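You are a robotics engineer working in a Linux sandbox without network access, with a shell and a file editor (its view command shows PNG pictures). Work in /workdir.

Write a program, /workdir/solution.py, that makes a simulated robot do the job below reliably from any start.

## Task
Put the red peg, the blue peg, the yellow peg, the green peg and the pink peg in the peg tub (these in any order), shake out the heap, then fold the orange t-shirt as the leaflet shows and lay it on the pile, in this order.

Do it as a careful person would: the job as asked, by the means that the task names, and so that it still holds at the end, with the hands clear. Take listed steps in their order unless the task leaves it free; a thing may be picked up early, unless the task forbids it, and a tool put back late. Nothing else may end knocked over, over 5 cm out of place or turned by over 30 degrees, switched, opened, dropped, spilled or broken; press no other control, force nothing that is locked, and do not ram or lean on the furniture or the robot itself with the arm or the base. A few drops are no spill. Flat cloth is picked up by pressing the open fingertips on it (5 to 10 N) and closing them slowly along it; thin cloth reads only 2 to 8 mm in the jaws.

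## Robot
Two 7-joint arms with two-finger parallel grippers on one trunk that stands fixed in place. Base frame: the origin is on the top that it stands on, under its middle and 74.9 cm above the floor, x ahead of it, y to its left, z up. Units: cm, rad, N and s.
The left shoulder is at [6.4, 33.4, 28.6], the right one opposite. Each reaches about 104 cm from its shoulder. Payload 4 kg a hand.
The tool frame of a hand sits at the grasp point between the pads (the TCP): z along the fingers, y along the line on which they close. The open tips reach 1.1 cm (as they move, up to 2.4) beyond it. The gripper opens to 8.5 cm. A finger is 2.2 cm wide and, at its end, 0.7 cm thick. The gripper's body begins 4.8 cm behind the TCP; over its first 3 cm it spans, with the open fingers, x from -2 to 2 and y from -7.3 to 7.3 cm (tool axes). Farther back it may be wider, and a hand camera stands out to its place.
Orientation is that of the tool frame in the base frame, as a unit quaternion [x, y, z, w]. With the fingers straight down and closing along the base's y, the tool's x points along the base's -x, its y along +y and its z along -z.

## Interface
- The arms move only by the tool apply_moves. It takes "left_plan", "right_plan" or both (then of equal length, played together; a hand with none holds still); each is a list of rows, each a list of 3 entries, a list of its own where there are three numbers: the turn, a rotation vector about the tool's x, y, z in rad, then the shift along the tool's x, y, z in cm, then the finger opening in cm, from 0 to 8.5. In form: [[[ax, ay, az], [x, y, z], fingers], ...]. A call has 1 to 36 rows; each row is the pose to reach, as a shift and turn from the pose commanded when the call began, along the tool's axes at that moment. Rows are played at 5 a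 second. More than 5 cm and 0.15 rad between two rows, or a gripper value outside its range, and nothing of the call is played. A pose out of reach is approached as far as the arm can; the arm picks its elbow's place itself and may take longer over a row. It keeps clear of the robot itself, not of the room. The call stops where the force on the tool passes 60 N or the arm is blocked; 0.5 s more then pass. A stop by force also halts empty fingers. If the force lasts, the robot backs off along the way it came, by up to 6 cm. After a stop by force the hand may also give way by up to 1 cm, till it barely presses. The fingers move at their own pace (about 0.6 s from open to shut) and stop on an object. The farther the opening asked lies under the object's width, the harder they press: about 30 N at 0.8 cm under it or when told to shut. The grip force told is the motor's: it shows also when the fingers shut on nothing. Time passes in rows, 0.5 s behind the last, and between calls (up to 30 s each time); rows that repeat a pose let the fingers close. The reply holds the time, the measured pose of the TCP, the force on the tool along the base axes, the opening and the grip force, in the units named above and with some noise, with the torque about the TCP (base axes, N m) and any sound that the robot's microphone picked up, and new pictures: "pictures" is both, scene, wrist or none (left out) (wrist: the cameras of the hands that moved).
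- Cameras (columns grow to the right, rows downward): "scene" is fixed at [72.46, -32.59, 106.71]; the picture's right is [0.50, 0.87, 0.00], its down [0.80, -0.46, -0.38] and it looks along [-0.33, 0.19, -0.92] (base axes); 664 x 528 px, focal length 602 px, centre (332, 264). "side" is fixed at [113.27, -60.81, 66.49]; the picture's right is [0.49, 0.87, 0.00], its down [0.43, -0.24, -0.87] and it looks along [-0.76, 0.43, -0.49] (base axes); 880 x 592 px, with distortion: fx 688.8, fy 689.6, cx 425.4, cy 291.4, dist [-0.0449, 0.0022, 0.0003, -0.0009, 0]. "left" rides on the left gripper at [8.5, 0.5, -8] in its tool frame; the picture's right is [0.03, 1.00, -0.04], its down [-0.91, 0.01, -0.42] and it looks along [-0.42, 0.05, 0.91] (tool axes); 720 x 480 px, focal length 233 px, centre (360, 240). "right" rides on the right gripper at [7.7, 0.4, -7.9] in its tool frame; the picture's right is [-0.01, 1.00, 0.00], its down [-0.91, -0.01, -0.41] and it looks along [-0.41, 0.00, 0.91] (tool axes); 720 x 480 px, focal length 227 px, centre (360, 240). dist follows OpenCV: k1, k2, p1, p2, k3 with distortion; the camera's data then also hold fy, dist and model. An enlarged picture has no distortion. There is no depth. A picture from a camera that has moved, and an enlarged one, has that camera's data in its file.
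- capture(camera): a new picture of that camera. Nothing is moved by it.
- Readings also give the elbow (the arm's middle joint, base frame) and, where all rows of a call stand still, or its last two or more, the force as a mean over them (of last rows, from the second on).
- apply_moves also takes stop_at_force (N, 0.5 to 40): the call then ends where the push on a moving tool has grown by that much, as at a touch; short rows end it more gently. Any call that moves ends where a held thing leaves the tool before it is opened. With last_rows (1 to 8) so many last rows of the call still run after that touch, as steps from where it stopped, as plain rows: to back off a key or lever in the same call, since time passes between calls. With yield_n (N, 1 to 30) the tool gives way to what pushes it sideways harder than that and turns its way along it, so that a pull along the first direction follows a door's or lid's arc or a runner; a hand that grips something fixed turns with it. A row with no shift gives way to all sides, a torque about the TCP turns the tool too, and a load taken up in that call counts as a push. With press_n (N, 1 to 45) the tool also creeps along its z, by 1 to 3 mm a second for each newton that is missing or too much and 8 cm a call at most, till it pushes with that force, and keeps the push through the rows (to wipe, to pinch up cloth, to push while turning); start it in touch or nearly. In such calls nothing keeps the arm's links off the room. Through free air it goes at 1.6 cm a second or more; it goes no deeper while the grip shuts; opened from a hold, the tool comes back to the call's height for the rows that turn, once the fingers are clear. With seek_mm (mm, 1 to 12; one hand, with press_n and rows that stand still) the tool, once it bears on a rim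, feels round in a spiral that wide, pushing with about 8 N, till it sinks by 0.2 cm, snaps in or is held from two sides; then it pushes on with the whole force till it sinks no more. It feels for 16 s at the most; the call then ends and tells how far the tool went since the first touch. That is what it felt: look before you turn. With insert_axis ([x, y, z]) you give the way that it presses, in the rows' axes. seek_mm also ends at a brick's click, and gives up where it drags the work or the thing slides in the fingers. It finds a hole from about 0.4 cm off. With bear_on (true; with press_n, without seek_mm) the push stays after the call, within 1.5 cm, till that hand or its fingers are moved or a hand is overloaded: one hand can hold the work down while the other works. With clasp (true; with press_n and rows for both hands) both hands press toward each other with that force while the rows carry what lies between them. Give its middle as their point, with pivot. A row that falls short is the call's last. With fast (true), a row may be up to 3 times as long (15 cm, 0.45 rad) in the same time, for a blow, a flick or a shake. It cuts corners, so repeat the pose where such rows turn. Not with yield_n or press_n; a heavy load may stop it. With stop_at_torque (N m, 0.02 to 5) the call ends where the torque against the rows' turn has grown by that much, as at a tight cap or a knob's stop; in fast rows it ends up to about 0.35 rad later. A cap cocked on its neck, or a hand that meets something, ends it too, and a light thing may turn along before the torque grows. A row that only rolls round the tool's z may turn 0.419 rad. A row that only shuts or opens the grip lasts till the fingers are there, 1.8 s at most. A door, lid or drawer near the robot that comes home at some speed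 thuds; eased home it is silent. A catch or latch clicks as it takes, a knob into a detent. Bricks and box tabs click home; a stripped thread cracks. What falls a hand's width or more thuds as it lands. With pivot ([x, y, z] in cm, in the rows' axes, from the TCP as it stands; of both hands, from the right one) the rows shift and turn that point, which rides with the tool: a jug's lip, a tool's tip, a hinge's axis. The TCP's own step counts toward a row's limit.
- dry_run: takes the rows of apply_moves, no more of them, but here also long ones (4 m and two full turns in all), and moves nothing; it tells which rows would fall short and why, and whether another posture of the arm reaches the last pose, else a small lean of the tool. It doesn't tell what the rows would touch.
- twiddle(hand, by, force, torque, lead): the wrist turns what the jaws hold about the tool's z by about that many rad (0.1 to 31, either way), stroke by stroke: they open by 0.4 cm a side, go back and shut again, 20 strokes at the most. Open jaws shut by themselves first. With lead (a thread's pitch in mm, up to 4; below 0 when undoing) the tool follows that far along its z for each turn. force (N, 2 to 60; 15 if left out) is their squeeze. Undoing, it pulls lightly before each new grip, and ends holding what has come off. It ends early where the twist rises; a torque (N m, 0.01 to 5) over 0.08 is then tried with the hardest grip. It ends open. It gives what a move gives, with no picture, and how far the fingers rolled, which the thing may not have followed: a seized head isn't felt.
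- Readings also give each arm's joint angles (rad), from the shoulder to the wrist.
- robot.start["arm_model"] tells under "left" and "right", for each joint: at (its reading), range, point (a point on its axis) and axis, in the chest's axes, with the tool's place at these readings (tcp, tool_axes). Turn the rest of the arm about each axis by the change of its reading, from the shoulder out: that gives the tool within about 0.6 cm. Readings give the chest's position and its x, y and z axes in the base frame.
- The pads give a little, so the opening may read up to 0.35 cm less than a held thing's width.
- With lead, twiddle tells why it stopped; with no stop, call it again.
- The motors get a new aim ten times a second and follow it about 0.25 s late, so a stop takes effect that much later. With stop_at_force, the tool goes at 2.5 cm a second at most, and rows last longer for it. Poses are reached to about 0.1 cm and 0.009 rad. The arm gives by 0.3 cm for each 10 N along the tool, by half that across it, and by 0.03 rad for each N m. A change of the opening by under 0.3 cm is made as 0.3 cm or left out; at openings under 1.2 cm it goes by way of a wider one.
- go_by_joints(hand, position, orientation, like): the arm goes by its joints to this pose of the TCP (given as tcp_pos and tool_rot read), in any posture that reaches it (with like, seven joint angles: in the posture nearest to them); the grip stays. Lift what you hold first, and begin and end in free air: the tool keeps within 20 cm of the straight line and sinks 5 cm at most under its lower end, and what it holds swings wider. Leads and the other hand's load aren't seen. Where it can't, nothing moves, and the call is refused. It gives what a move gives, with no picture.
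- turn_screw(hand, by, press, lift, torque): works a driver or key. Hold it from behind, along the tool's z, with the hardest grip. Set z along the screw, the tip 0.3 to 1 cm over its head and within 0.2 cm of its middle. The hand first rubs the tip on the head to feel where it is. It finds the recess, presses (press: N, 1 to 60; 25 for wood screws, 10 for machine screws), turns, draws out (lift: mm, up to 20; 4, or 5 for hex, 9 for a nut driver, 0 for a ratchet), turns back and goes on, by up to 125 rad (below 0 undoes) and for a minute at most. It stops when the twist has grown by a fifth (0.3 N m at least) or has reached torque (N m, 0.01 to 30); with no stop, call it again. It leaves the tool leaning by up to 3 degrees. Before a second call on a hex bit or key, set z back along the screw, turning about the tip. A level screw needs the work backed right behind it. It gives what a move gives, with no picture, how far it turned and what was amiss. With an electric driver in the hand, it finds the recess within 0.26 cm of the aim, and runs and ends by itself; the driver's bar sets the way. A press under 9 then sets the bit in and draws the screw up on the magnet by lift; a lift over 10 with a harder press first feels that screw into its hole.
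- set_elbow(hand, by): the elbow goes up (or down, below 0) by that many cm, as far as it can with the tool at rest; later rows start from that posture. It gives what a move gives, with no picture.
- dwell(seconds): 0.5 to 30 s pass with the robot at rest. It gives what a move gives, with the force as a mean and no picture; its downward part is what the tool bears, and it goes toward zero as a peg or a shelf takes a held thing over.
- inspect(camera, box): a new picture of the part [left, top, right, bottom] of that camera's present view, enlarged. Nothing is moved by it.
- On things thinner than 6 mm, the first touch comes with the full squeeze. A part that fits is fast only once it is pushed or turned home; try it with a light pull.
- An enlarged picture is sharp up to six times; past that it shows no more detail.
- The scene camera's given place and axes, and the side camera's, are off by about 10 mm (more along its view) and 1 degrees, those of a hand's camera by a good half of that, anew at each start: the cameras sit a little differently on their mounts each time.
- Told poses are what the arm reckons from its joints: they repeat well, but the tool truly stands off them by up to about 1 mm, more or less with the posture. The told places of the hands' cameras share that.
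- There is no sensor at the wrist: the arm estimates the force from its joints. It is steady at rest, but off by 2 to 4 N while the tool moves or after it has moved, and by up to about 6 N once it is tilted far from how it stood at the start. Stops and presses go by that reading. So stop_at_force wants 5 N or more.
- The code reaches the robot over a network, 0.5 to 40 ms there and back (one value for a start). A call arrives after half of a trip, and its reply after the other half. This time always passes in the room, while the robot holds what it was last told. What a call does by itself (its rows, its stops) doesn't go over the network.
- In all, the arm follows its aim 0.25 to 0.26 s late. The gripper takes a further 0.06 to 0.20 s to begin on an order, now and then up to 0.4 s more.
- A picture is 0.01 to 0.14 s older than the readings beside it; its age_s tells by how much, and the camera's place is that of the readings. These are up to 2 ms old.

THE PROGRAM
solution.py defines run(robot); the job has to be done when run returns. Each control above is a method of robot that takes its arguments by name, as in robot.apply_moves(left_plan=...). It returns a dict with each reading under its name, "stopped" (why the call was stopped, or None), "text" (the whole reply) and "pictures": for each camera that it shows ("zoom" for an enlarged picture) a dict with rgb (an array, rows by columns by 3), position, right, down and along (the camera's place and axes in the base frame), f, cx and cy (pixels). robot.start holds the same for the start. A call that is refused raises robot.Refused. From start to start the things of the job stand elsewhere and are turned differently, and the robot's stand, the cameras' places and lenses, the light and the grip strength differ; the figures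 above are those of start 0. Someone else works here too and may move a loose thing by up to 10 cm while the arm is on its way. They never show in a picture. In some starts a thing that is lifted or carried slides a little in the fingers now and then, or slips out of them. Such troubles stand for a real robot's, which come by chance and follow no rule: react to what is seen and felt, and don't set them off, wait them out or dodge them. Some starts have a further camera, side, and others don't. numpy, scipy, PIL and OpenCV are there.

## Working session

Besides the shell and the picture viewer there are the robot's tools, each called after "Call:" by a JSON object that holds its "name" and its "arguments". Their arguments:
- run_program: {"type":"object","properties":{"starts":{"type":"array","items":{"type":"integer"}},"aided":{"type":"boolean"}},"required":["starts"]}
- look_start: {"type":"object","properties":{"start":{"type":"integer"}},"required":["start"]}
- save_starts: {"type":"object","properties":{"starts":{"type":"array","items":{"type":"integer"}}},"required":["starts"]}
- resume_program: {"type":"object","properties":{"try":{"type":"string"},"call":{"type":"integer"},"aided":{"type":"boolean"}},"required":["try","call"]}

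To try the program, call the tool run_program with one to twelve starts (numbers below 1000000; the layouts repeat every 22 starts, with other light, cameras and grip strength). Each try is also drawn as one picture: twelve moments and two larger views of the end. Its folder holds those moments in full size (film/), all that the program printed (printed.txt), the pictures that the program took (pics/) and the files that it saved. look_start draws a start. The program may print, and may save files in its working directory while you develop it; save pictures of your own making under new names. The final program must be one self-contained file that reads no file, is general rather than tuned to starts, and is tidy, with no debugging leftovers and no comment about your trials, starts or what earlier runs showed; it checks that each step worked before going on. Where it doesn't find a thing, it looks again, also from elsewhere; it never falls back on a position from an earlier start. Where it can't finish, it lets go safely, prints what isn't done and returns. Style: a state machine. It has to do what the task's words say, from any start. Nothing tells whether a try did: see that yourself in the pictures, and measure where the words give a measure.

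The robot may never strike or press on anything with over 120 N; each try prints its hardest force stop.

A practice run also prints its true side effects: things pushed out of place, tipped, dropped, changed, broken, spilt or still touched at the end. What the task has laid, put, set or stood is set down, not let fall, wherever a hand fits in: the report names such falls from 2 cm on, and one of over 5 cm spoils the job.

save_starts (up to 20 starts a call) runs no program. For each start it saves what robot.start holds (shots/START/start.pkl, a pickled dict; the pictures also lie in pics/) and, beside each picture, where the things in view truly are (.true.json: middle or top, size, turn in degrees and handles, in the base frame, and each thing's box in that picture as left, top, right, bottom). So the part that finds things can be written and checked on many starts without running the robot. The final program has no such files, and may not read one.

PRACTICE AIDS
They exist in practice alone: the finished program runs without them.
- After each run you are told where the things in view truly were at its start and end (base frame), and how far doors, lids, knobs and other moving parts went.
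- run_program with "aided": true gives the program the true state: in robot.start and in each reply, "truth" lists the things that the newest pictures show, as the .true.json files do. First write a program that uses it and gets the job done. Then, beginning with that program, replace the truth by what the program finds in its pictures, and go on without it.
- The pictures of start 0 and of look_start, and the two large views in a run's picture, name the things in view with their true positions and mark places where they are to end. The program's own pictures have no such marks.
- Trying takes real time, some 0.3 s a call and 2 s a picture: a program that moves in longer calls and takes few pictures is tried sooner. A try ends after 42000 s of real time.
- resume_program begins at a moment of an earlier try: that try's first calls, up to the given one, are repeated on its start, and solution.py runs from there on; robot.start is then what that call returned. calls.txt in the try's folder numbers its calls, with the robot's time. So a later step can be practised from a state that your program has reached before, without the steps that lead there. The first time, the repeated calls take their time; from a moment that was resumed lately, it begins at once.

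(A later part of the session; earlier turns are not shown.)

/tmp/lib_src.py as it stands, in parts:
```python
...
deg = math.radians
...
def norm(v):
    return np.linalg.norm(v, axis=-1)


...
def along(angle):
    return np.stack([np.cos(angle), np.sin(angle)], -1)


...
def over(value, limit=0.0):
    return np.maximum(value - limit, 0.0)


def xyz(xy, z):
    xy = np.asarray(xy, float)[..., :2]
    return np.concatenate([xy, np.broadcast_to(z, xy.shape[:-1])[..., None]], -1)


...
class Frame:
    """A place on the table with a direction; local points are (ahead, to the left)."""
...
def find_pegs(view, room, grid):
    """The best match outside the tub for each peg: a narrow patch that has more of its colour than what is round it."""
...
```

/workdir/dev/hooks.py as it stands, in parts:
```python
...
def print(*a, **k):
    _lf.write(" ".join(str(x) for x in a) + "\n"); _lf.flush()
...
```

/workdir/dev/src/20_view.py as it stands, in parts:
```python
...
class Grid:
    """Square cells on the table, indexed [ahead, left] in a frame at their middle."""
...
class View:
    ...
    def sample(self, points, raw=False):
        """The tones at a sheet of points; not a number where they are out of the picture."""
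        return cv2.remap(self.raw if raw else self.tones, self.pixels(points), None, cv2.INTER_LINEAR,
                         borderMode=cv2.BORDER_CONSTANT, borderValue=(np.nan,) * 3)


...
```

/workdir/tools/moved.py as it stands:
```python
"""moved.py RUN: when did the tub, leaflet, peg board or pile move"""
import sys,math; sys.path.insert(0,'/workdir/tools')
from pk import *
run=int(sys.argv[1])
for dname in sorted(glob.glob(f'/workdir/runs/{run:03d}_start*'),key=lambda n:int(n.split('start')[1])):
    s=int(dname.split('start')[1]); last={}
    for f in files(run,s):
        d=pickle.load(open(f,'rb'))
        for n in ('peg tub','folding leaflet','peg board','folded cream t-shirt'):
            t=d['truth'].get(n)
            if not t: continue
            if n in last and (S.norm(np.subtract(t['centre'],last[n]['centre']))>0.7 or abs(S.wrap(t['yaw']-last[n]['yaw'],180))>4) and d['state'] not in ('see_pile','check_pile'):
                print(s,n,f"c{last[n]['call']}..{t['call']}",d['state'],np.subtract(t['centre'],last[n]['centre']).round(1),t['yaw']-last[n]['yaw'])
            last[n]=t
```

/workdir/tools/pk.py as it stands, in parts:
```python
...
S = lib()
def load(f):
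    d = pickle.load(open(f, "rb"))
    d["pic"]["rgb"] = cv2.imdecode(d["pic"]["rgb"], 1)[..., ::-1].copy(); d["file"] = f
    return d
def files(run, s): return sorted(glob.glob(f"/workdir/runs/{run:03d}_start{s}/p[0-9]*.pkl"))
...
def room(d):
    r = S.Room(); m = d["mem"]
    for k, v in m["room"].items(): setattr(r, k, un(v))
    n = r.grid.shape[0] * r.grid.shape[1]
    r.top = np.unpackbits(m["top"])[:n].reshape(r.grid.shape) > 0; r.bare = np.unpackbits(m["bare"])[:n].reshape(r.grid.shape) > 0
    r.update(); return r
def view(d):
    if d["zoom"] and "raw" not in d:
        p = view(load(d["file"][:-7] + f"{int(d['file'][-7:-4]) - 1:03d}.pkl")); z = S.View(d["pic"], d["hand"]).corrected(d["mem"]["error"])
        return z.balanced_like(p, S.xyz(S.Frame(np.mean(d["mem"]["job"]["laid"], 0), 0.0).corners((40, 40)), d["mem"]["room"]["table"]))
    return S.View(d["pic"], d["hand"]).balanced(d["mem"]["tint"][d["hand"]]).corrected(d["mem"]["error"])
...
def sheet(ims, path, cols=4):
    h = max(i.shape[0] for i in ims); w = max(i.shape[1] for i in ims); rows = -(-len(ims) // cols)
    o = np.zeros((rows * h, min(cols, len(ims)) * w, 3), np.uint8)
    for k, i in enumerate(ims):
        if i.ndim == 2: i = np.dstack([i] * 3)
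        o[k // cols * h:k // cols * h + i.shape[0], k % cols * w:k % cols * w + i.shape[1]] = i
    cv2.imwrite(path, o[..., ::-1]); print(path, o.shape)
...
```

View /workdir/view/a.png

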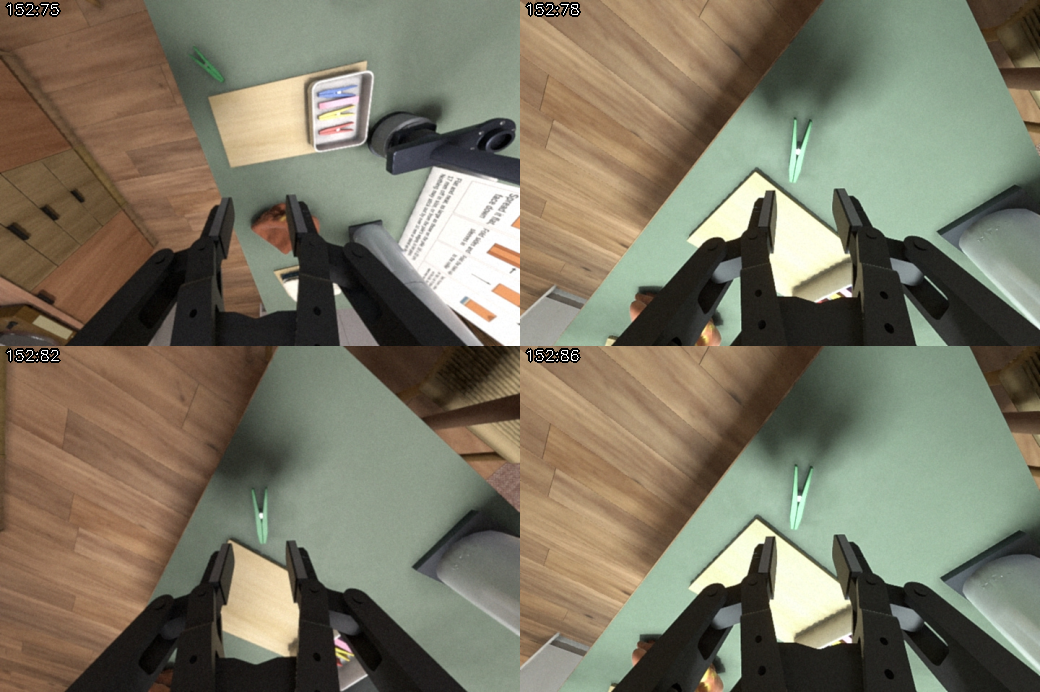

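```bash
cd /workdir && cat dev/src/20_view.py; cat > /tmp/g.py <<'EOF'
import sys; sys.path.insert(0,'tools')
from pk import *
for f in files(47,152):
    d=load(f)
    if d.get("call") in (75,78,80,82,86,90):
        v=view(d); r=room(d)
        t=d["truth"].get("green peg")
        g=S.Grid(S.Frame(np.array([35.2,-25.9]),0.0),(30,30),0.1)
        tones=v.sample(S.xyz(g.xy,r.table+1.3))
        col=np.nan_to_num(tones[...,:2]-S.WHITE).astype(np.float32)
        disc=cv2.getStructuringElement(cv2.MORPH_ELLIPSE,(37,37))
        rise=cv2.morphologyEx(S.over(col@S.along(S.deg(-148))),cv2.MORPH_TOPHAT,disc)
        near=S.norm(g.xy-(35.2,-25.9))<4.5
        p=np.percentile(rise[near],[50,80,85,90,95,98])
        sel=near&(rise>p[3])
        print(d["call"],d["hand"],p.round(2),np.median(col[sel],0).round(2),np.median(col[near],0).round(2),np.median(tones[sel,2]).round(2),np.median(tones[near,2]).round(2),[(p.colour,p.length) for p in S.find_pegs(v,r,g)])
EOF
python3 /tmp/g.py
```

```text
# ---------------------------------------------------------------- pictures

class Grid:
    """Square cells on the table, indexed [ahead, left] in a frame at their middle."""

    def __init__(self, frame, size, cell):
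        self.frame, self.cell = frame, cell
        self.shape = tuple(int(round(s / cell)) for s in size)
        self.middle = (np.array(self.shape) - 1) / 2
        self.xy = self.place(np.stack(np.indices(self.shape), -1))

    def place(self, index):
        return self.frame.world((np.asarray(index) - self.middle) * self.cell)

    def index(self, xy):
        return self.frame.local(np.asarray(xy)[..., :2]) / self.cell + self.middle

    def at(self, cells, xy):
        index = np.clip(np.rint(self.index(xy)), 0, np.array(self.shape) - 1).astype(int)
        return cells[index[..., 0], index[..., 1]]

    def area(self, mask):
        return np.count_nonzero(mask) * self.cell ** 2

    def depth(self, mask):
        """How far each cell lies inside the mask; below zero outside it."""
        inner, outer = (cv2.distanceTransform(m.astype(np.uint8), cv2.DIST_L2, 5) for m in (mask, ~mask))
        return (np.minimum(inner, 1e4) - np.minimum(outer, 1e4)) * self.cell

    def opened(self, mask, radius):
        return self.depth(self.depth(mask) > radius) >= -radius

    def closed(self, mask, radius):
        return self.depth(self.depth(mask) >= -radius) > radius

    def blobs(self, mask, least):
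        """The mask's connected parts of at least that area, the largest first."""
        _, labels, stats, _ = cv2.connectedComponentsWithStats(mask.astype(np.uint8), connectivity=4)
        areas = stats[1:, cv2.CC_STAT_AREA] * self.cell ** 2
        return [labels == k + 1 for k in np.argsort(-areas) if areas[k] >= least]

    def hull(self, points):
        """The cells that lie between these points."""
        hull = cv2.convexHull(np.rint(self.index(points)[:, ::-1]).astype(np.int32))
        return cv2.fillConvexPoly(np.zeros(self.shape, np.uint8), hull, 1) > 0

    def box(self, frame, size):
        return (np.abs(frame.local(self.xy)) <= np.asarray(size) / 2).all(-1)

    def rectangle(self, mask):
        """The tightest rectangle round the mask: a frame along its longer side, and its size."""
        a, b, c, _ = self.place(cv2.boxPoints(cv2.minAreaRect(np.argwhere(mask).astype(np.float32))))
        long, short = sorted((b - a, c - b), key=norm, reverse=True)
        return Frame((a + c) / 2, float(angle_of(long))), np.array([norm(long), norm(short)]) + self.cell


class View:
    """One picture. Its tones are log(red/green), log(blue/green) and log(green), less the table's."""

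    def __init__(self, picture, hand):
        self.hand = hand
        self.rgb = np.ascontiguousarray(picture["rgb"], np.uint8)
        self.position = np.asarray(picture["position"], float)
        self.axes = np.array([picture["right"], picture["down"], picture["along"]], float)
        self.told = self.position, self.axes
        self.focal = float(picture["f"])
        self.centre = np.array([picture["cx"], picture["cy"]]) - 0.5
        red, green, blue = cv2.split(cv2.log(cv2.GaussianBlur(self.rgb.astype(np.float32), (0, 0), 0.7) + 4))
        self.tones = self.raw = cv2.merge([red - green, blue - green, green])
        self.tint = np.zeros(3, np.float32)
        self.red_clipped = red > math.log(254)
        self.burnt_out = self.red_clipped & (np.minimum(green, blue) > math.log(240))

    def balanced(self, guess):
        """Take the table's tones, which are about the given ones, as the zero of the tones.

        Where the red is clipped, the blue tells whether wood, the table or something white shows.
        """
        tones = self.raw[::5, ::5].reshape(-1, 3)
        tones = tones[(norm(tones[:, :2] - guess[:2]) < 0.04) & (tones[:, 2] > 4.1)]
        self.tint = np.float32(np.median(tones, 0) if len(tones) > 300 else guess)
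        self.tones = self.raw - self.tint
        red, blue, _ = self.tones[self.red_clipped].T
        self.tones[self.red_clipped, 0] = np.maximum(red, np.interp(blue, (-0.08, -0.03, 0.025, 0.055), (0.2, 0, 0, WHITE[0])))
        self.tones[self.burnt_out, :2] = WHITE
        return self

    def balanced_like(self, other, corners):
        """Balance a picture that has a colour cast of its own by another view of the same four-sided patch."""
        patch = np.linspace(np.linspace(*corners[:2], 30), np.linspace(*corners[:1:-1], 30), 30)
        return self.balanced(np.nanmedian(self.sample(patch) - other.sample(patch), (0, 1)))

    def corrected(self, errors):
        """Apply this camera's shift (cm) and turn (degrees) from where it is told to be."""
        error, (position, axes) = errors[HANDS.index(self.hand)], self.told
        self.position = position + error[:3] @ axes
        self.axes = Rotation.from_rotvec(np.radians(error[3:])).as_matrix() @ axes
        return self

    def marks(self):
        """Rays, in the camera's axes, to spots that can be told apart, and their descriptions."""
        sift = cv2.SIFT_create(1200, contrastThreshold=0.015)
        spots, looks = sift.detectAndCompute(cv2.cvtColor(self.rgb, cv2.COLOR_RGB2GRAY), None)
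        return unit(xyz((np.reshape([spot.pt for spot in spots], (-1, 2)) - 0.25 - self.centre) / self.focal, 1.0)), looks

    def pixels(self, points):
        seen = (points - self.position) @ self.axes.T
        flat = seen[..., :2] / np.maximum(seen[..., 2:], 0.5)
        return np.clip(flat * self.focal + self.centre, -9, 9999).astype(np.float32)

    def sample(self, points, raw=False):
        """The tones at a sheet of points; not a number where they are out of the picture."""
        return cv2.remap(self.raw if raw else self.tones, self.pixels(points), None, cv2.INTER_LINEAR,
                         borderMode=cv2.BORDER_CONSTANT, borderValue=(np.nan,) * 3)


WHITE = np.array([0.13, 0.06])


def is_table(tones):
    return (np.hypot(tones[..., 0] + 0.04, 0.75 * tones[..., 1]) < 0.1) & (np.abs(tones[..., 2] + 0.25) < 0.6)


def is_pale(tones):
    return (np.hypot(tones[..., 0] - WHITE[0], 0.7 * (tones[..., 1] - WHITE[1])) < 0.11) & ~is_table(tones)


def is_lit(tones):
    return tones[..., 2] > -0.8


def hue_and_strength(tones):
    colour = tones[..., :2] - WHITE
    return np.degrees(angle_of(colour)), norm(colour)


def redness(tones):
    """How much redder than the table an orange colour is; zero for other colours."""
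    hue, _ = hue_and_strength(tones)
    return np.where((hue > -62) & (hue < 15) & (tones[..., 2] > -2.2), tones[..., 0], 0.0)


def orange_cells(grid, red):
    """The cells that are about as red as the reddest broad patch."""
    ranked, least = np.sort(red[grid.opened(red > 0.35, 1.2)]), round(80 / grid.cell ** 2)
    return red > (0.62 * ranked[-least] if len(ranked) >= least else np.inf)
```

```bash
cd /workdir && cat tools/raw.py | head -20; cat tools/regress.py
```

```text
import sys; sys.path.insert(0,'/workdir/tools')
from pk import *
ims=[]; run=int(sys.argv[1]); W=int(os.environ.get('W',450))
for a in sys.argv[2:]:
    r,s,c=([run]+list(map(int,a.split(':'))))[-3:]
    d=load(f'/workdir/runs/{r:03d}_start{s}/p{c:03d}.pkl'); i=d['pic']['rgb']; im=cv2.resize(i,(W,W*i.shape[0]//i.shape[1]),interpolation=cv2.INTER_AREA); label(im,a); ims.append(im)
sheet(ims,'/workdir/view/a.png',int(os.environ.get('N',4)))
"""perception regression: regress.py OUT RUNS... ; regress.py cmp A B"""
import sys,math; sys.path.insert(0,'/workdir/tools')
import pickle
if sys.argv[1]=='cmp':
    A,B=(pickle.load(open(f'/tmp/reg_{x}.pkl','rb')) for x in sys.argv[2:4])
    import collections
    for n,X in (('A',A),('B',B)): print(n,len(X),dict(collections.Counter(e.split(':')[0] for v in X.values() for e in v[0])))
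    for k in A:
        if k in B and (A[k][0]!=B[k][0] or abs(A[k][1]-B[k][1])>4): print(k,A[k],B[k])
    sys.exit()
from pk import *
cv2.setNumThreads(1)
def one(f):
    d=load(f); T=d['truth']; st=d['state']; o=[]; val=0
    if not T or d['mem'] is None or st=='survey': return None
    r=room(d)
    if st in('choose_peg','take_peg','stow_peg'):
        v=view(d); tub=T['peg tub']['centre']
        left={k[:-4]:t for k,t in T.items() if k.endswith(' peg') and S.norm(np.subtract(t['centre'],tub)[:2])>6.5}
        if st!='take_peg':
            tb=S.find_tub(v,r)
            if tb is None: o.append('notub')
            elif S.norm(tb.origin-tub[:2])>0.9: o.append('tuboff')
        if st=='choose_peg':
            r.tub=tb or r.tub; b=S.find_board(v,r,r.board); r.board=b or r.board
            if not b: o.append('noboard')
            elif 'peg board' in T and S.norm(b.origin-T['peg board']['centre'][:2])>1.5: o.append('boardoff')
            pegs={p.colour:p for p in S.find_pegs(v,r,S.Grid(r.board,(76,66),0.2))}
            o+=['miss:'+c for c in left if c not in pegs]
        elif st=='take_peg' and left:
            tip=v.position+v.axes[2]*19; c=min(left,key=lambda c:S.norm(tip[:2]-left[c]['centre'][:2]))
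            pegs={p.colour:p for p in S.find_pegs(v,r,S.Grid(S.Frame(np.array(left[c]['centre'][:2]),0.),(30,30),0.1)) if p.colour==c}
            if c not in pegs: o.append('closemiss:'+c)
        else: pegs={}
        o+=['false:'+c for c,p in pegs.items() if c not in left or S.norm(p.frame.origin-left[c]['centre'][:2])>3]
    elif st in('study_pile','see_pile') and 'folded cream t-shirt' in T and not d['zoom'] and T['orange t-shirt']['centre'][2]<4:
        c=T['folded cream t-shirt']; p=S.find_pile(view(d),r,r.pile)
        if not p: o.append('nopile')
        elif S.norm(p.origin-c['centre'][:2])>1.3: o.append('pileoff')
    elif d['zoom'] and int(f[-7:-4])%3==0:
        s=shirt(d); val=round(s.area) if s.found else 0; o+=['up']*bool(s.found and s.face_up)
    else: return None
    return f[14:],(o,val)
if __name__=='__main__':
    import multiprocessing as mp
    fs=sorted(sum((glob.glob(f'/workdir/runs/{int(r):03d}_start*/p[0-9]*.pkl') for r in sys.argv[2:]),[]))
    with mp.Pool(2) as p: R=dict(x for x in p.map(one,fs,8) if x)
    pickle.dump(R,open(f'/tmp/reg_{sys.argv[1]}.pkl','wb')); print(len(R))
```

```bash
cd /workdir && cat > /tmp/g.py <<'EOF'
import sys; sys.path.insert(0,'tools')
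from pk import *
ims=[]
for c in (75,78,80,82,86,90):
        d=load(f"runs/047_start152/p{c:03d}.pkl")
        v=view(d); r=room(d)
        g=S.Grid(S.Frame(np.array([35.2,-25.9]),0.0),(30,30),0.1)
        tones=v.sample(S.xyz(g.xy,r.table+1.3))
        col=np.nan_to_num(tones[...,:2]-S.WHITE).astype(np.float32)
        disc=cv2.getStructuringElement(cv2.MORPH_ELLIPSE,(37,37))
        rise=cv2.morphologyEx(S.over(col@S.along(S.deg(-148))),cv2.MORPH_TOPHAT,disc)
        near=S.norm(g.xy-(35.2,-25.9))<4.5
        p=np.percentile(rise[near],[50,80,85,90,95,98])
        sel=near&(rise>p[3])
        print(c,d["hand"],p.round(2),np.median(col[sel],0).round(2),np.median(col[near],0).round(2),np.median(tones[sel,2]).round(2),np.median(tones[near,2]).round(2),[(p.colour,p.length) for p in S.find_pegs(v,r,g)])
        ims.append(np.clip(rise*600,0,255).astype(np.uint8))
sheet(ims,'view/a.png',3)
EOF
python3 /tmp/g.py
```

```text
75 left [0.04 0.16 0.3  0.45 0.56 0.62] [-0.59 -0.35] [-0.15 -0.08] -0.19 -0.39 [('green', np.float64(7.389582971436895))]
78 right [0.02 0.04 0.05 0.09 0.17 0.24] [-0.27 -0.11] [-0.13 -0.05] 0.12 0.05 []
80 left [0.03 0.15 0.3  0.45 0.55 0.62] [-0.59 -0.35] [-0.15 -0.08] -0.16 -0.39 [('green', np.float64(7.4111606874359515))]
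82 left [0.03 0.07 0.14 0.21 0.24 0.28] [-0.32 -0.15] [-0.13 -0.06] 0.18 -0.11 []
86 right [0.02 0.04 0.06 0.1  0.18 0.24] [-0.27 -0.12] [-0.13 -0.05] 0.14 0.04 []
90 left [0.03 0.06 0.13 0.2  0.23 0.26] [-0.31 -0.14] [-0.13 -0.06] 0.21 -0.09 []
view/a.png (600, 900, 3)
```

View /workdir/view/a.png

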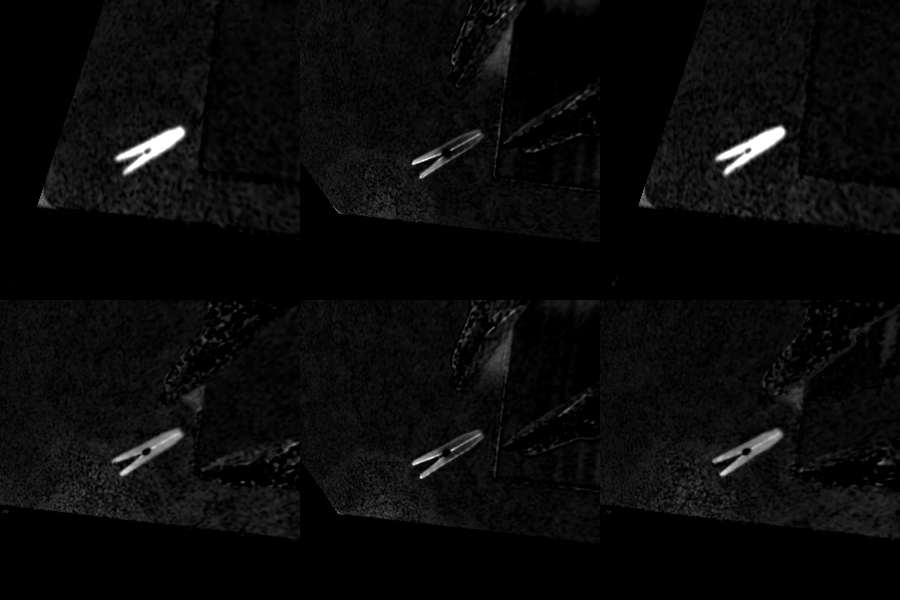

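```bash
cd /workdir && python3 tools/moved.py 47; awk '/== check_pile/{f=1} f' runs/047_start155/log.txt | cut -c1-230 | head -70
```

```text
146 peg tub c102..117 see_board [  5.9 -20.7   0. ] -1.0
146 peg board c102..117 see_board [  5.9 -20.8   0. ] 0.0
146 peg tub c266..279 see_board [-5.8 21.1  0. ] -1.0
146 peg board c266..279 see_board [-5.8 20.9  0. ] -1.0
149 peg tub c104..120 see_board [  5.9 -23.8   0. ] -1.0
149 peg board c104..120 see_board [  5.9 -24.    0. ] -1.0
149 peg tub c261..274 see_board [-5.3 24.   0. ] 0.0
149 peg board c261..274 see_board [-5.3 24.   0. ] 0.0
151 peg tub c102..119 see_board [  9.4 -23.4   0. ] 14.0
151 peg board c102..119 see_board [  9.1 -20.9   0. ] 14.0
151 peg tub c300..312 see_board [-9.4 23.5  0. ] -14.0
151 peg board c300..312 see_board [-9.1 21.   0. ] -14.0
152 peg tub c132..151 see_board [ 12.  -24.1   0. ] -1.0
152 peg board c134..151 see_board [ 11.9 -24.3   0. ] -1.0
152 peg tub c349..361 see_board [-10.7  24.6   0. ] -3.0
152 peg board c349..361 see_board [-10.8  24.    0. ] -3.0
155 peg tub c100..116 see_board [ 12.2 -23.3   0. ] 14.0
155 peg board c100..116 see_board [ 11.8 -20.9   0. ] 14.0
155 peg tub c268..282 see_board [-11.2  23.4   0. ] -14.0
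155 peg board c268..282 see_board [-10.8  21.    0. ] -14.0
== check_pile t=477.8 c236
   c237 [3834s] t=483.5 apply_m20 L[33,38.9,36.4] h90 l[0,0] o3.99 F[-1,0,-4] sw5 R[42.1,-44.1,35.8] h30 l[0,0] o4.56 F[-0,1,0] sw3
   c238 [3835s] t=483.5 capture
   c239 [3836s] t=483.5 inspect # open 0.28 top 8.9 own [[29.0, 46.0], [27.0, 51.0], [30.0, 55.0], [26.0, 46.0]] neck [22.0, 48.0, 5.0]
   M c239 check_pile collar=0.669 length=22.4 width=18.4 dv=1.09 du=-0.0141 turn=-0.363 edges=1.38 out=0.839 pull=0.954 nu=-0.752 nv=11.9 at [26.0, -13.0] 274 open 0.28
== return_pile t=483.5 c239
== see_pile t=483.5 c239
   c240 [3839s] t=487.0 apply_m9 L[41.9,43.7,26.3] h90 l[0,0] o3.99 F[-0,2,-3] sw7
   c241 [3840s] t=487.0 capture
   pile [33.7, 47.2] 177.6 true [32.7, 47.4, 3.9] 87.0
   c242 [3847s] t=492.5 apply_m18 L[24.9,61.8,10.8] h88 l[-0,0] o0.0 F[-3,3,-2] sw11 R[23.6,33.3,10.4] h88 l[-8,14] o0.0 F[-1,0,1] sw0
   c243 [3850s] t=494.2 set_elb L[24.9,61.9,10.6] h88 l[-0,0] o0.0 F[0,0,-2] sw4
   c244 [3852s] t=495.9 apply_m5 L[24.8,61.9,-0.1] h87 l[-0,-6] o0.0 F[-2,-0,2] sw4 R[23.6,33.2,-0] h88 l[0,6] o0.0 F[-0,-0,-1] sw1
   c245 [3864s] t=496.9 apply_m2 L[24.7,59.7,0.1] h88 l[-0,-6] o0.0 F[-1,3,0] sw4 R[23.7,35.5,0.1] h88 l[0,5] o0.0 F[-1,-4,2] sw1
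   c246 [3873s] t=498.5 apply_m5 L[24.8,59.7,0.1] h88 l[0,-5] o0.0 F[-1,14,0] sw4 R[23.7,35.6,-0] h87 l[-0,5] o0.0 F[-3,-15,6] sw1
   c247 [3902s] t=500.0 apply_m5 L[23.3,60.4,0.1] h95 l[1,-5] o0.0 F[0,14,-1] sw4 R[25.3,36.4,-0.1] h95 l[-1,5] o0.0 F[-2,-14,4] sw1
   c248 [3948s] t=502.2 apply_m8 L[15,60.8,-0.1] h102 l[1,-5] o0.0 F[-1,15,-1] sw4 R[20.6,37.4,-0.2] h102 l[-9,3] o0.0 F[4,-14,4] sw0
   c249 [3964s] t=502.9 apply_m1 L[14.5,62.1,0.3] h102 l[1,-5] o0.0 F[-1,1,-0] sw4 R[20.5,35.8,0.5] h102 l[-9,4] o0.0 F[-1,1,-0] sw0
   c250 [3970s] t=504.4 apply_m4 L[14.5,63.1,10.5] h104 l[-0,-0] o0.0 F[-1,0,-1] sw5 R[21.2,35.2,10.5] h104 l[-3,14] o0.0 F[-1,0,1] sw0
== return_pile t=504.4 c250
== see_pile t=504.4 c250
   c251 [3976s] t=509.6 apply_m18 L[36.1,49.9,26.1] h105 l[0,-0] o3.99 F[1,2,-2] sw1 R[41.9,-44,36] h30 l[-0,-0] o3.0 F[-0,1,1] sw2
   c252 [3977s] t=509.6 capture
   pile [28.3, 51.1] 195.1 true [26.5, 50.7, 3.9] 105.0
   plan worst 44.5 0.21s {'left': [[36.0, 50.0, 26.0], [35.0, 54.0, 24.0], [33.0, 58.0, 21.0], [30.0, 62.0, 18.0], [27.0, 66.0, 16.0], [24.0, 69.0, 16.0], [20.0, 72.0, 16.0], [20.0, 72.0, 10.0], [20.0, 72.0, 0.0], [21.0, 70.0, 0.0
   plan worst 44.5 0.25s {'left': [[36.0, 50.0, 26.0], [35.0, 54.0, 24.0], [33.0, 58.0, 21.0], [30.0, 62.0, 18.0], [27.0, 66.0, 16.0], [24.0, 69.0, 16.0], [20.0, 72.0, 16.0], [20.0, 72.0, 10.0], [20.0, 72.0, 10.0], [20.0, 72.0, 10
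   plan worst 44.5 0.22s {'right': [[42.0, -44.0, 36.0], [51.0, -35.0, 32.0], [57.0, -21.0, 27.0], [58.0, -5.0, 23.0], [55.0, 13.0, 19.0], [45.0, 30.0, 16.0], [29.0, 45.0, 16.0], [29.0, 45.0, 10.0], [29.0, 45.0, 10.0], [29.0, 45.0
   c253 [3981s] t=512.3 apply_m5 L[42,43.9,36] h105 l[-0,0] o3.99 F[-2,-1,-0] sw0
   plan worst 44.5 0.22s {'left': [[42.0, 44.0, 36.0], [40.0, 50.0, 32.0], [38.0, 55.0, 28.0], [35.0, 60.0, 23.0], [30.0, 65.0, 19.0], [25.0, 69.0, 16.0], [20.0, 72.0, 16.0], [20.0, 72.0, 10.0], [20.0, 72.0, 0.0], [21.0, 70.0, 0.0
   plan worst 44.5 0.26s {'left': [[42.0, 44.0, 36.0], [40.0, 50.0, 32.0], [38.0, 55.0, 28.0], [35.0, 60.0, 23.0], [30.0, 65.0, 19.0], [25.0, 69.0, 16.0], [20.0, 72.0, 16.0], [20.0, 72.0, 10.0], [20.0, 72.0, 10.0], [20.0, 72.0, 10
   plan worst 44.5 0.23s {'right': [[42.0, -44.0, 36.0], [51.0, -35.0, 32.0], [57.0, -21.0, 28.0], [58.0, -5.0, 23.0], [55.0, 13.0, 19.0], [45.0, 30.0, 16.0], [29.0, 45.0, 16.0], [29.0, 45.0, 10.0], [29.0, 45.0, 10.0], [29.0, 45.0
return_pile: the arms can't get there
== recover t=512.3 c253
== clear_hands t=512.3 c253
   c254 [3984s] t=515.0 apply_m1 L[42,43.9,36.4] h105 l[-0,0] o2.81 F[-2,1,-1] sw0 R[41.9,-44,36.3] h30 l[-0,-0] o2.7 F[-0,0,1] sw2
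== return_pile t=515.0 c254
== see_pile t=515.0 c254
   c255 [3987s] t=517.6 apply_m9 L[37.7,49.4,26.2] h105 l[-0,0] o3.99 F[-1,2,-2] sw1
   c256 [3988s] t=517.6 capture
   pile [28.3, 51.2] 195.7 true [26.5, 50.7, 3.9] 105.0
   plan worst 46.3 0.22s {'left': [[38.0, 49.0, 26.0], [36.0, 54.0, 24.0], [34.0, 58.0, 21.0], [31.0, 62.0, 18.0], [28.0, 66.0, 16.0], [24.0, 69.0, 16.0], [20.0, 72.0, 16.0], [20.0, 72.0, 10.0], [20.0, 72.0, 0.0], [21.0, 70.0, 0.0
   plan worst 46.3 0.26s {'left': [[38.0, 49.0, 26.0], [36.0, 54.0, 24.0], [34.0, 58.0, 21.0], [31.0, 62.0, 18.0], [28.0, 66.0, 16.0], [24.0, 69.0, 16.0], [20.0, 72.0, 16.0], [20.0, 72.0, 10.0], [20.0, 72.0, 10.0], [20.0, 72.0, 10
   plan worst 46.3 0.23s {'right': [[42.0, -44.0, 36.0], [51.0, -35.0, 32.0], [57.0, -21.0, 28.0], [58.0, -5.0, 23.0], [55.0, 13.0, 19.0], [45.0, 30.0, 16.0], [29.0, 45.0, 16.0], [29.0, 45.0, 10.0], [29.0, 45.0, 10.0], [29.0, 45.0
   c257 [3991s] t=520.4 apply_m5 L[41.9,44.1,36.1] h105 l[0,-0] o3.99 F[-2,0,-2] sw0
   plan worst 46.3 0.21s {'left': [[42.0, 44.0, 36.0], [40.0, 50.0, 32.0], [38.0, 55.0, 28.0], [35.0, 60.0, 23.0], [30.0, 65.0, 19.0], [26.0, 69.0, 16.0], [20.0, 72.0, 16.0], [20.0, 72.0, 10.0], [20.0, 72.0, 0.0], [21.0, 70.0, 0.0
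   plan worst 46.3 0.25s {'left': [[42.0, 44.0, 36.0], [40.0, 50.0, 32.0], [38.0, 55.0, 28.0], [35.0, 60.0, 23.0], [30.0, 65.0, 19.0], [26.0, 69.0, 16.0], [20.0, 72.0, 16.0], [20.0, 72.0, 10.0], [20.0, 72.0, 10.0], [20.0, 72.0, 10
   plan worst 46.3 0.22s {'right': [[42.0, -44.0, 36.0], [51.0, -35.0, 32.0], [57.0, -21.0, 28.0], [58.0, -5.0, 23.0], [55.0, 13.0, 19.0], [45.0, 30.0, 16.0], [29.0, 45.0, 16.0], [29.0, 45.0, 10.0], [29.0, 45.0, 10.0], [29.0, 45.0
return_pile: the arms can't get there
== recover t=520.4 c257
== clear_hands t=520.4 c257
   c258 [3994s] t=522.3 apply_m1 L[41.9,44.1,36.5] h105 l[0,-0] o2.81 F[-1,1,-3] sw0 R[41.9,-44,36.6] h30 l[-0,-0] o2.7 F[-1,1,0] sw2
== return_pile t=522.3 c258
== see_pile t=522.3 c258
   c259 [3997s] t=525.5 apply_m9 L[37.6,49.5,26.2] h105 l[0,0] o3.99 F[-1,0,-1] sw1
   c260 [3998s] t=525.5 capture
   pile [28.3, 51.2] 195.4 true [26.5, 50.7, 3.9] 105.0
   plan worst 46.5 0.21s {'left': [[38.0, 50.0, 26.0], [36.0, 54.0, 24.0], [34.0, 58.0, 21.0], [31.0, 62.0, 18.0], [28.0, 66.0, 16.0], [24.0, 69.0, 16.0], [20.0, 72.0, 16.0], [20.0, 72.0, 10.0], [20.0, 72.0, 0.0], [21.0, 70.0, 0.0
   plan worst 46.5 0.24s {'left': [[38.0, 50.0, 26.0], [36.0, 54.0, 24.0], [34.0, 58.0, 21.0], [31.0, 62.0, 18.0], [28.0, 66.0, 16.0], [24.0, 69.0, 16.0], [20.0, 72.0, 16.0], [20.0, 72.0, 10.0], [20.0, 72.0, 10.0], [20.0, 72.0, 10
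   plan worst 46.5 0.21s {'right': [[42.0, -44.0, 37.0], [51.0, -35.0, 32.0], [57.0, -21.0, 28.0], [58.0, -5.0, 24.0], [54.0, 13.0, 19.0], [45.0, 30.0, 16.0], [29.0, 45.0, 16.0], [29.0, 45.0, 10.0], [29.0, 45.0, 10.0], [29.0, 45.0
   c261 [4003s] t=528.9 apply_m5 L[42.1,43.9,35.9] h105 l[0,-0] o3.99 F[-1,1,-1] sw1
   plan worst 46.5 0.21s {'left': [[42.0, 44.0, 36.0], [41.0, 50.0, 32.0], [38.0, 55.0, 27.0], [35.0, 60.0, 23.0], [31.0, 65.0, 19.0], [26.0, 69.0, 16.0], [20.0, 72.0, 16.0], [20.0, 72.0, 10.0], [20.0, 72.0, 0.0], [21.0, 70.0, 0.0
   plan worst 46.5 0.23s {'left': [[42.0, 44.0, 36.0], [41.0, 50.0, 32.0], [38.0, 55.0, 27.0], [35.0, 60.0, 23.0], [31.0, 65.0, 19.0], [26.0, 69.0, 16.0], [20.0, 72.0, 16.0], [20.0, 72.0, 10.0], [20.0, 72.0, 10.0], [20.0, 72.0, 10
   plan worst 46.5 0.21s {'right': [[42.0, -44.0, 37.0], [51.0, -35.0, 32.0], [57.0, -21.0, 28.0], [58.0, -5.0, 24.0], [54.0, 13.0, 19.0], [45.0, 30.0, 16.0], [29.0, 45.0, 16.0], [29.0, 45.0, 10.0], [29.0, 45.0, 10.0], [29.0, 45.0
return_pile: the arms can't get there
== recover t=528.9 c261
== clear_hands t=528.9 c261
   c262 [4005s] t=530.9 apply_m1 L[42.1,43.9,36.3] h105 l[0,-0] o2.81 F[-1,-0,-2] sw1 R[41.9,-44,36.9] h30 l[-0,-0] o2.7 F[0,0,-1] sw2
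== return_pile t=530.9 c262
== see_pile t=530.9 c262
   c263 [4008s] t=534.1 apply_m9 L[37.6,49.5,26.2] h105 l[0,0] o3.99 F[-0,2,-2] sw1
```

```bash
cd /workdir && cat dev/src/70_fold.py dev/src/90_tail.py
```

```text
    # ---- folding

    def fold_sides(self):
        """Fold each side over by its hem corner and by its sleeve's seam, so that the sleeve lies back on it."""
        cloth, shirt, frame = self.cloth, self.shirt, self.frame
        self.done("shake out the heap")
        self.visits["lay"] = self.visits["tuck"] = 0
        if not self.again("fold", FOLDINGS + 1):
            return self.give_up
        foot = np.mean([shirt.edge(frame.world((5, 0)), side * frame.left) for side in (1, -1)], 0)
        axis = unit(frame.world(shirt.collar(frame).mean(0)) - foot)
        self.frame = frame = Frame(foot - 5 * axis, float(angle_of(axis)))
        for k, side in enumerate((1, -1)):
            shirt, inward = self.see_shirt() if k else shirt, -side * frame.left
            sleeve = min(17.0, side * frame.local(shirt.edge(frame.world((33, 0)), -inward))[1] - 1.3)
            seam = Spot(frame.world((33, side * sleeve)), inward, 3.0)
            hem = self.corner_spot(shirt.corners(frame, deg(135))[k], frame.ahead, inward)
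            folds = []
            for spot, crease, stroke in ((cloth.level_spot(seam), 9.25, 1.0), (hem, 8.55, 3.2)):
                ahead, left = frame.local(spot.bite)
                folds.append(Fold(spot, frame.world((ahead, 2 * side * crease - left)), 1.5, stroke))
            together, singly = cloth.folders(folds), [cloth.folders([fold]) for fold in folds]
            for _, work in [together] if together[0] < singly[0][0] + singly[1][0] + 10 else singly:
                cloth.fold(work)
        return self.fold_hem

    def fold_hem(self):
        """Check the strip that the sides have left, and fold its hem up to the collar."""
        self.fallback = self.fold_hem
        shirt = self.see_shirt()
        frame, size = shirt.rectangle(self.frame.angle)
        if size[0] < FOLDED[0] + 4:
            return self.check_packet
        self.measures = dict(length=size[0], width=size[1], out=shirt.sticks_out(frame, size), off=self.frame.local(frame.origin)[1], **{f"w{v}": norm(shirt.edge(frame.world((v - 21, 0)), frame.left) - shirt.edge(frame.world((v - 21, 0)), -frame.left)) for v in (3, 20, 35)})  # DEV
        if self.overhang().max() > 0 and self.again("tuck", 3):
            return self.tuck
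        if not (self.good_enough(abs(size[1] - FOLDED[1]) - 2.2, NECK[0] - 2.5 - size[0], shirt.sticks_out(frame, size) - 2.5)
                and self.again("fold the hem", 9)):
            return self.shake_out
        crease, folds = size[0] / 2 - FOLDED[0] - 0.8, []
        for side in (1, -1):
            spot = self.cloth.level_spot(Spot(shirt.rear_corner(frame, side) + 0.9 * frame.ahead, frame.ahead, 3.8, deg(30), 0.1))
            ahead, left = frame.local(spot.bite)
            folds.append(Fold(spot, frame.world((2 * crease - ahead, left)), 2.2, 4.5))
        self.cloth.fold(self.cloth.folders(folds)[1])
        self.frame = frame
        self.laid = frame.world([(-4, 13), (25, 13), (25, -13), (-4, -13)])
        return self.check_packet

    def overhang(self):
        """How much too far each point of the strip's outline lies from its middle line or from its side."""
        outline, (strip, size) = self.shirt.outline, self.shirt.rectangle(self.frame.angle)
        return np.maximum(np.abs(self.frame.local(outline)[:, 1]) - FOLDED[1] / 2 - 1.6,
                          np.abs(strip.local(outline)[:, 1]) - size[1] / 2 - 1.3)

    def tuck(self):
        """Fold in what still stands out at a side of the strip."""
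        frame = self.frame
        ahead, left = frame.local(self.shirt.outline[np.argmax(self.overhang())])
        side = np.sign(left)
        spot = self.cloth.level_spot(Spot(frame.world((ahead, left - 0.8 * side)), -side * frame.left, 3.0))
        target = frame.world((ahead, side * np.clip(17.0 - abs(left), 1.0, 5.5)))
        self.cloth.fold(self.cloth.folders([Fold(spot, target, 2.2, 2.5)])[1])
        return self.fold_hem

    def good_enough(self, *excesses):
        """Whether no measure is over its limit; the last attempt at folding is judged less strictly."""
        return max(excesses) < (0.0 if self.visits["fold"] < FOLDINGS else 1.5)

    def check_packet(self):
        """Check the folded shirt, wherever it lies."""
        self.fallback = self.check_packet
        shirt = self.see_shirt(0.8)
        if self.on_pile().mean() > 0.1:
            return self.check_pile
        self.cover, self.pile.top = None, PILE_TOP
        self.frame, size = shirt.rectangle(self.frame.angle)
        self.measures = dict(length=size[0], width=size[1], out=shirt.sticks_out(self.frame, size), fill=shirt.area / size.prod())  # DEV
        neat = self.good_enough(*np.abs(size - FOLDED) - 2.2, shirt.sticks_out(self.frame, size) - 1.6)
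        if neat and not shirt.face_up:
            return self.fetch_pile if self.again("fetch the pile", 9) else self.give_up
        self.after_pile = self.shake_out
        return self.return_pile

    # ---- the pile

    def on_pile(self):
        """Which of the shirt's points lie over the pile."""
        return (np.abs(self.room.pile.local(self.shirt.points)) < np.divide(PILE, 2)).all(1)

    def see_pile(self):
        """Find the pile, by the t-shirt if that covers it, and the board under it."""
        def under_shirt(view, room, near):
            shirt = Shirt(view, room, Grid(near, (60, 60), 0.25), PILE_TOP + 1.2)
            return shirt.found and Frame(shirt.centre, shirt.rectangle(near.angle - self.cover.angle)[0].angle).placed(self.cover)

        tray = self.pile
        view = self.see_tray(tray, under_shirt if self.cover else find_pile)
        tray.board = tray.frame.seen(find_pile_board(view, self.room, tray.frame.placed(tray.board), tray.top))
        return tray.frame

    def closed_end(self, side):
        """The spots at which the hands take the folded shirt."""
        return {hand: Spot(self.shirt.rear_corner(self.frame, SIDE[hand] * side) + self.frame.ahead, self.frame.ahead,
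                           5.5, deg(15), 0.1, deg(12), 0.62) for hand in HANDS}

    def carry(self, spots, pile):
        """The ways of the hands that lift the folded shirt by its closed end and lay it on a pile, turned over."""
        left, right = (spots[hand].bite for hand in HANDS)
        middle, angle, span, ahead = (left + right) / 2, float(angle_of(left - right)), norm(left - right), self.frame.ahead
        side, table = -np.sign(across(ahead) @ (left - right)), self.room.table
        stops = [(xyz(middle + v * ahead, table + z), angle, span) for v, z in ((0, 0), (4.5, 8), (13, 19), (14, 30))]
        shorter, aside = FOLDED[0] - np.ptp(self.shirt.outline @ ahead), -self.frame.local(middle)[1]
        slant = 0.5 * wrap(self.frame.angle + math.pi / 2 - angle, math.pi)
        lane = Frame(pile.world((shorter / 2 + 0.2, aside + 8 * slant)), pile.angle + slant)
        stops += [(xyz(lane.world((v, 0)), table + PILE_TOP + z), lane.angle + side * math.pi / 2, span - 0.2) for v, z in LAY_ON_PILE]
        (lifted, *_), (arrived, final, _) = stops[3:5]
        if lifted[0] + arrived[0] < 50:
            stops.insert(4, (np.r_[27.0, (lifted + arrived)[1:] / 2], np.mean(uncrossed(np.r_[angle, final])), span))
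        ways = self.cloth.abreast(*stops)
        for left, right in zip(*ways.values()):
            for way in (left, right):
                way.jaws, way.slack, way.rigid = angle_of(left.at - right.at) + math.pi / 2, deg(15), 25.0
                way.cant, way.lean = deg(16 if way.at[2] < table + PILE_TOP + 2 else 48), np.zeros(2)
        return ways

    def carrying(self, pile):
        """The cost of laying the folded shirt on the pile in that frame, and the hands' side there."""
        choices = []
        with self.room.as_if(pile=pile):
            for side in (1, -1):
                spots = self.closed_end(-side)
                _, worst, total = self.arms.plan({hand: [self.cloth.over_spot(spots[hand], 0.0), *path]
                                                  for hand, path in self.carry(spots, pile).items()}, from_here=False)
                choices.append((worst + 0.3 * total, side))
        return min(choices)

    def fetch_pile(self):
        """Slide the pile to where both hands can lay the shirt on it, if they can't where it stands."""
        pile = self.see_pile()
        stands = sorted(((cost + self.carrying(stand)[0] + 8 * sum(stand.near(tried) for tried in self.stands_tried), stand)
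                         for cost, stand, _ in self.layout.pile_stands(7, walk(self.shirt.outline, 5.0)[0])),
                        key=lambda stand: stand[0])
        least, stand = np.inf, pile
        for cost, other in stands:
            if cost < least and not other.near(pile):
                cost += 1.5 * self.pile.plan(other)[0]
            if cost < least:
                least, stand = cost, other
        self.stands_tried.append(stand)
        if not stand.near(pile):
            self.pile.slide(stand)
            if not self.see_pile().near(stand, 2.5, deg(8)):
                return self.check_packet
        return self.lay_on_pile

    def lay_on_pile(self):
        """Lift the folded shirt by its closed end and lay it down the other way, so that it is turned over."""
        cloth, pile = self.cloth, self.room.pile
        self.frame = self.see_shirt(0.8).rectangle(self.frame.angle)[0]
        spots = self.closed_end(-self.carrying(pile)[1])
        ways = self.carry(spots, pile)
        cloth.pinch(spots, ways, 15.0)
        self.laid = pile.corners((32, 28))
        carry, lay = ({hand: path[part] for hand, path in ways.items()} for part in np.s_[:-5, -5:])
        self.arms.go(carry, lay, pace=(3.0, 0.12), hold=2)
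        cloth.check_held(HANDS)
        cloth.lay(lay, 4.5, GENTLE)
        self.stands_tried, self.visits["straighten"] = [], 0
        return self.check_pile

    def check_pile(self):
        """Check that the shirt lies neatly on the pile, with its edges on the pile's and its collar on top, in the middle."""
        pile, shirt = self.room.pile, self.see_shirt(PILE_TOP + 1.2)
        frame, size = shirt.rectangle(pile.angle)
        self.cover, self.pile.top = Frame(shirt.centre, frame.angle).seen(pile), FULL_PILE_TOP - 1
        off_edges = np.abs(pile.local(frame.corners(size)) - pile.local(pile.corners(PILE))).max()
        off_middle = abs(shirt.neckline(frame)[:, 1].mean())
        self.measures = dict(collar=off_middle, length=size[0], width=size[1], dv=pile.local(frame.origin)[0], du=pile.local(frame.origin)[1], turn=math.degrees(frame.angle - pile.angle), edges=off_edges, out=shirt.sticks_out(frame, size), pull=self.collar_pull()[0], nu=shirt.neckline(pile)[:, 1].mean(), nv=shirt.neckline(pile)[:, 0].mean())  # DEV
        askew = (1.6 if off_edges < 2.2 else 0.7) < self.collar_pull()[0] < 7
        if shirt.face_up and off_edges < 5 and askew and self.again("straighten", 3):
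            return self.straighten
        square = np.abs(size - FOLDED - 0.2).max() < 2.2 and off_edges < 2.4 and shirt.sticks_out(frame, size) < 1.5
        if square and shirt.face_up and off_middle < 2.3:
            self.done("fold the t-shirt", "lay it neatly on the pile")
        elif self.visits["fold"] < FOLDINGS and self.again("take back", 6):
            return self.take_back
        self.after_pile = self.return_board
        return self.return_pile

    def collar_pull(self):
        """How far a tip of the collar wants to be pulled outward or ahead, on which side, and its shift on the pile."""
        shifts = COLLAR_ON_PILE - self.shirt.neckline(self.room.pile)
        return max((norm(over(shift * (1, side))), side, shift) for side, shift in zip((1, -1), shifts))

    def straighten(self):
        """Draw the shirt's upper half into line by one shoulder, and draw out the crease that this leaves by the other."""
        _, side, shift = self.collar_pull()
        self.pull_shoulder(side, np.array([max(shift[0], -0.8), 0.85 * shift[1]]))
        if abs(shift[1]) > 2:
            short = (COLLAR_ON_PILE - self.see_shirt(PILE_TOP + 1.2).neckline(self.room.pile))[int(side > 0), 0]
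            self.pull_shoulder(-side, np.array([np.clip(short + 0.7, 0.3, 0.35 * abs(shift[1])), 0.0]))
        return self.check_pile

    def pull_shoulder(self, side, shift):
        cloth, pile = self.cloth, self.room.pile
        left, right = pile.world(self.shirt.neckline(pile))
        neck = Frame((left + right) / 2, angle_of(left - right) - math.pi / 2)
        spot = Spot(self.shirt.nearest(neck.world((-0.9, 6.6 * side))) - 0.9 * neck.ahead, -neck.ahead, 3.0, deg(30))
        start, level = pile.local(spot.bite), self.room.table + PILE_TOP
        ways = [Way(xyz(pile.world(start + share * shift + (ahead, 0)), level + height), 0.0, neck.angle,
                    deg(45), deg(56), deg(48), rigid=5.0)
                for share, ahead, height in ((0.2, -0.3, 4.5), (1.1, -0.3, 4.5), (1, 0, 1), (1, 2.5, 1))]
        hand = min(HANDS, key=lambda h: self.arms.cost({h: [cloth.over_spot(spot, 0.0), *ways]}))
        cloth.pinch({hand: spot}, {hand: ways}, 15.0)
        cloth.lay({hand: ways}, 3.0, (1.5, 0.1))

    def take_back(self):
        """Lift the shirt off the pile and put it down where it was folded, to begin anew."""
        arms, cloth, room = self.arms, self.cloth, self.room
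        points = self.shirt.points[self.shirt.grid.depth(self.shirt.mask)[self.shirt.mask] > 3]
        spot = Spot(points[np.argmin(norm(points - room.pile.origin))], room.pile.ahead, 5.0, thickness=0.2)
        spot = cloth.level_spot(spot, self.shirt.centre)
        ways = [Way(xyz(xy, room.table + z)) for xy, z in ((spot.at, 42), (self.frame.origin, 42), (self.frame.origin, 6))]
        hand = min(HANDS, key=lambda h: arms.cost({h: [cloth.over_spot(spot, 0.0), *ways]}))
        cloth.pinch({hand: spot}, {hand: ways}, 18.0)
        self.laid = self.frame.corners((36, 36))
        arms.go({hand: ways})
        cloth.check_held([hand])
        cloth.let_go([hand], 5.5)
        return self.check_packet

    def return_pile(self):
        self.fallback = self.return_pile
        return self.put_back(self.pile, self.see_pile, self.after_pile)

    def return_board(self):
        self.fallback = self.return_board
        return self.put_back(self.board, self.see_board, self.stop)

    def put_back(self, tray, see, then):
        """Slide a board back to where it stood, and see that it stands there."""
        step = f"put the {tray.name} back in its place"
        if tray.home and self.again(step, 5):
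            see()
            if not tray.is_home():
                tray.slide_home()
                return self.fallback
        elif not tray.is_home():
            self.undone.append(step)
        self.visits[step], self.fallback = 0, then
        return then

def run(robot):
    Job(robot).run()
```

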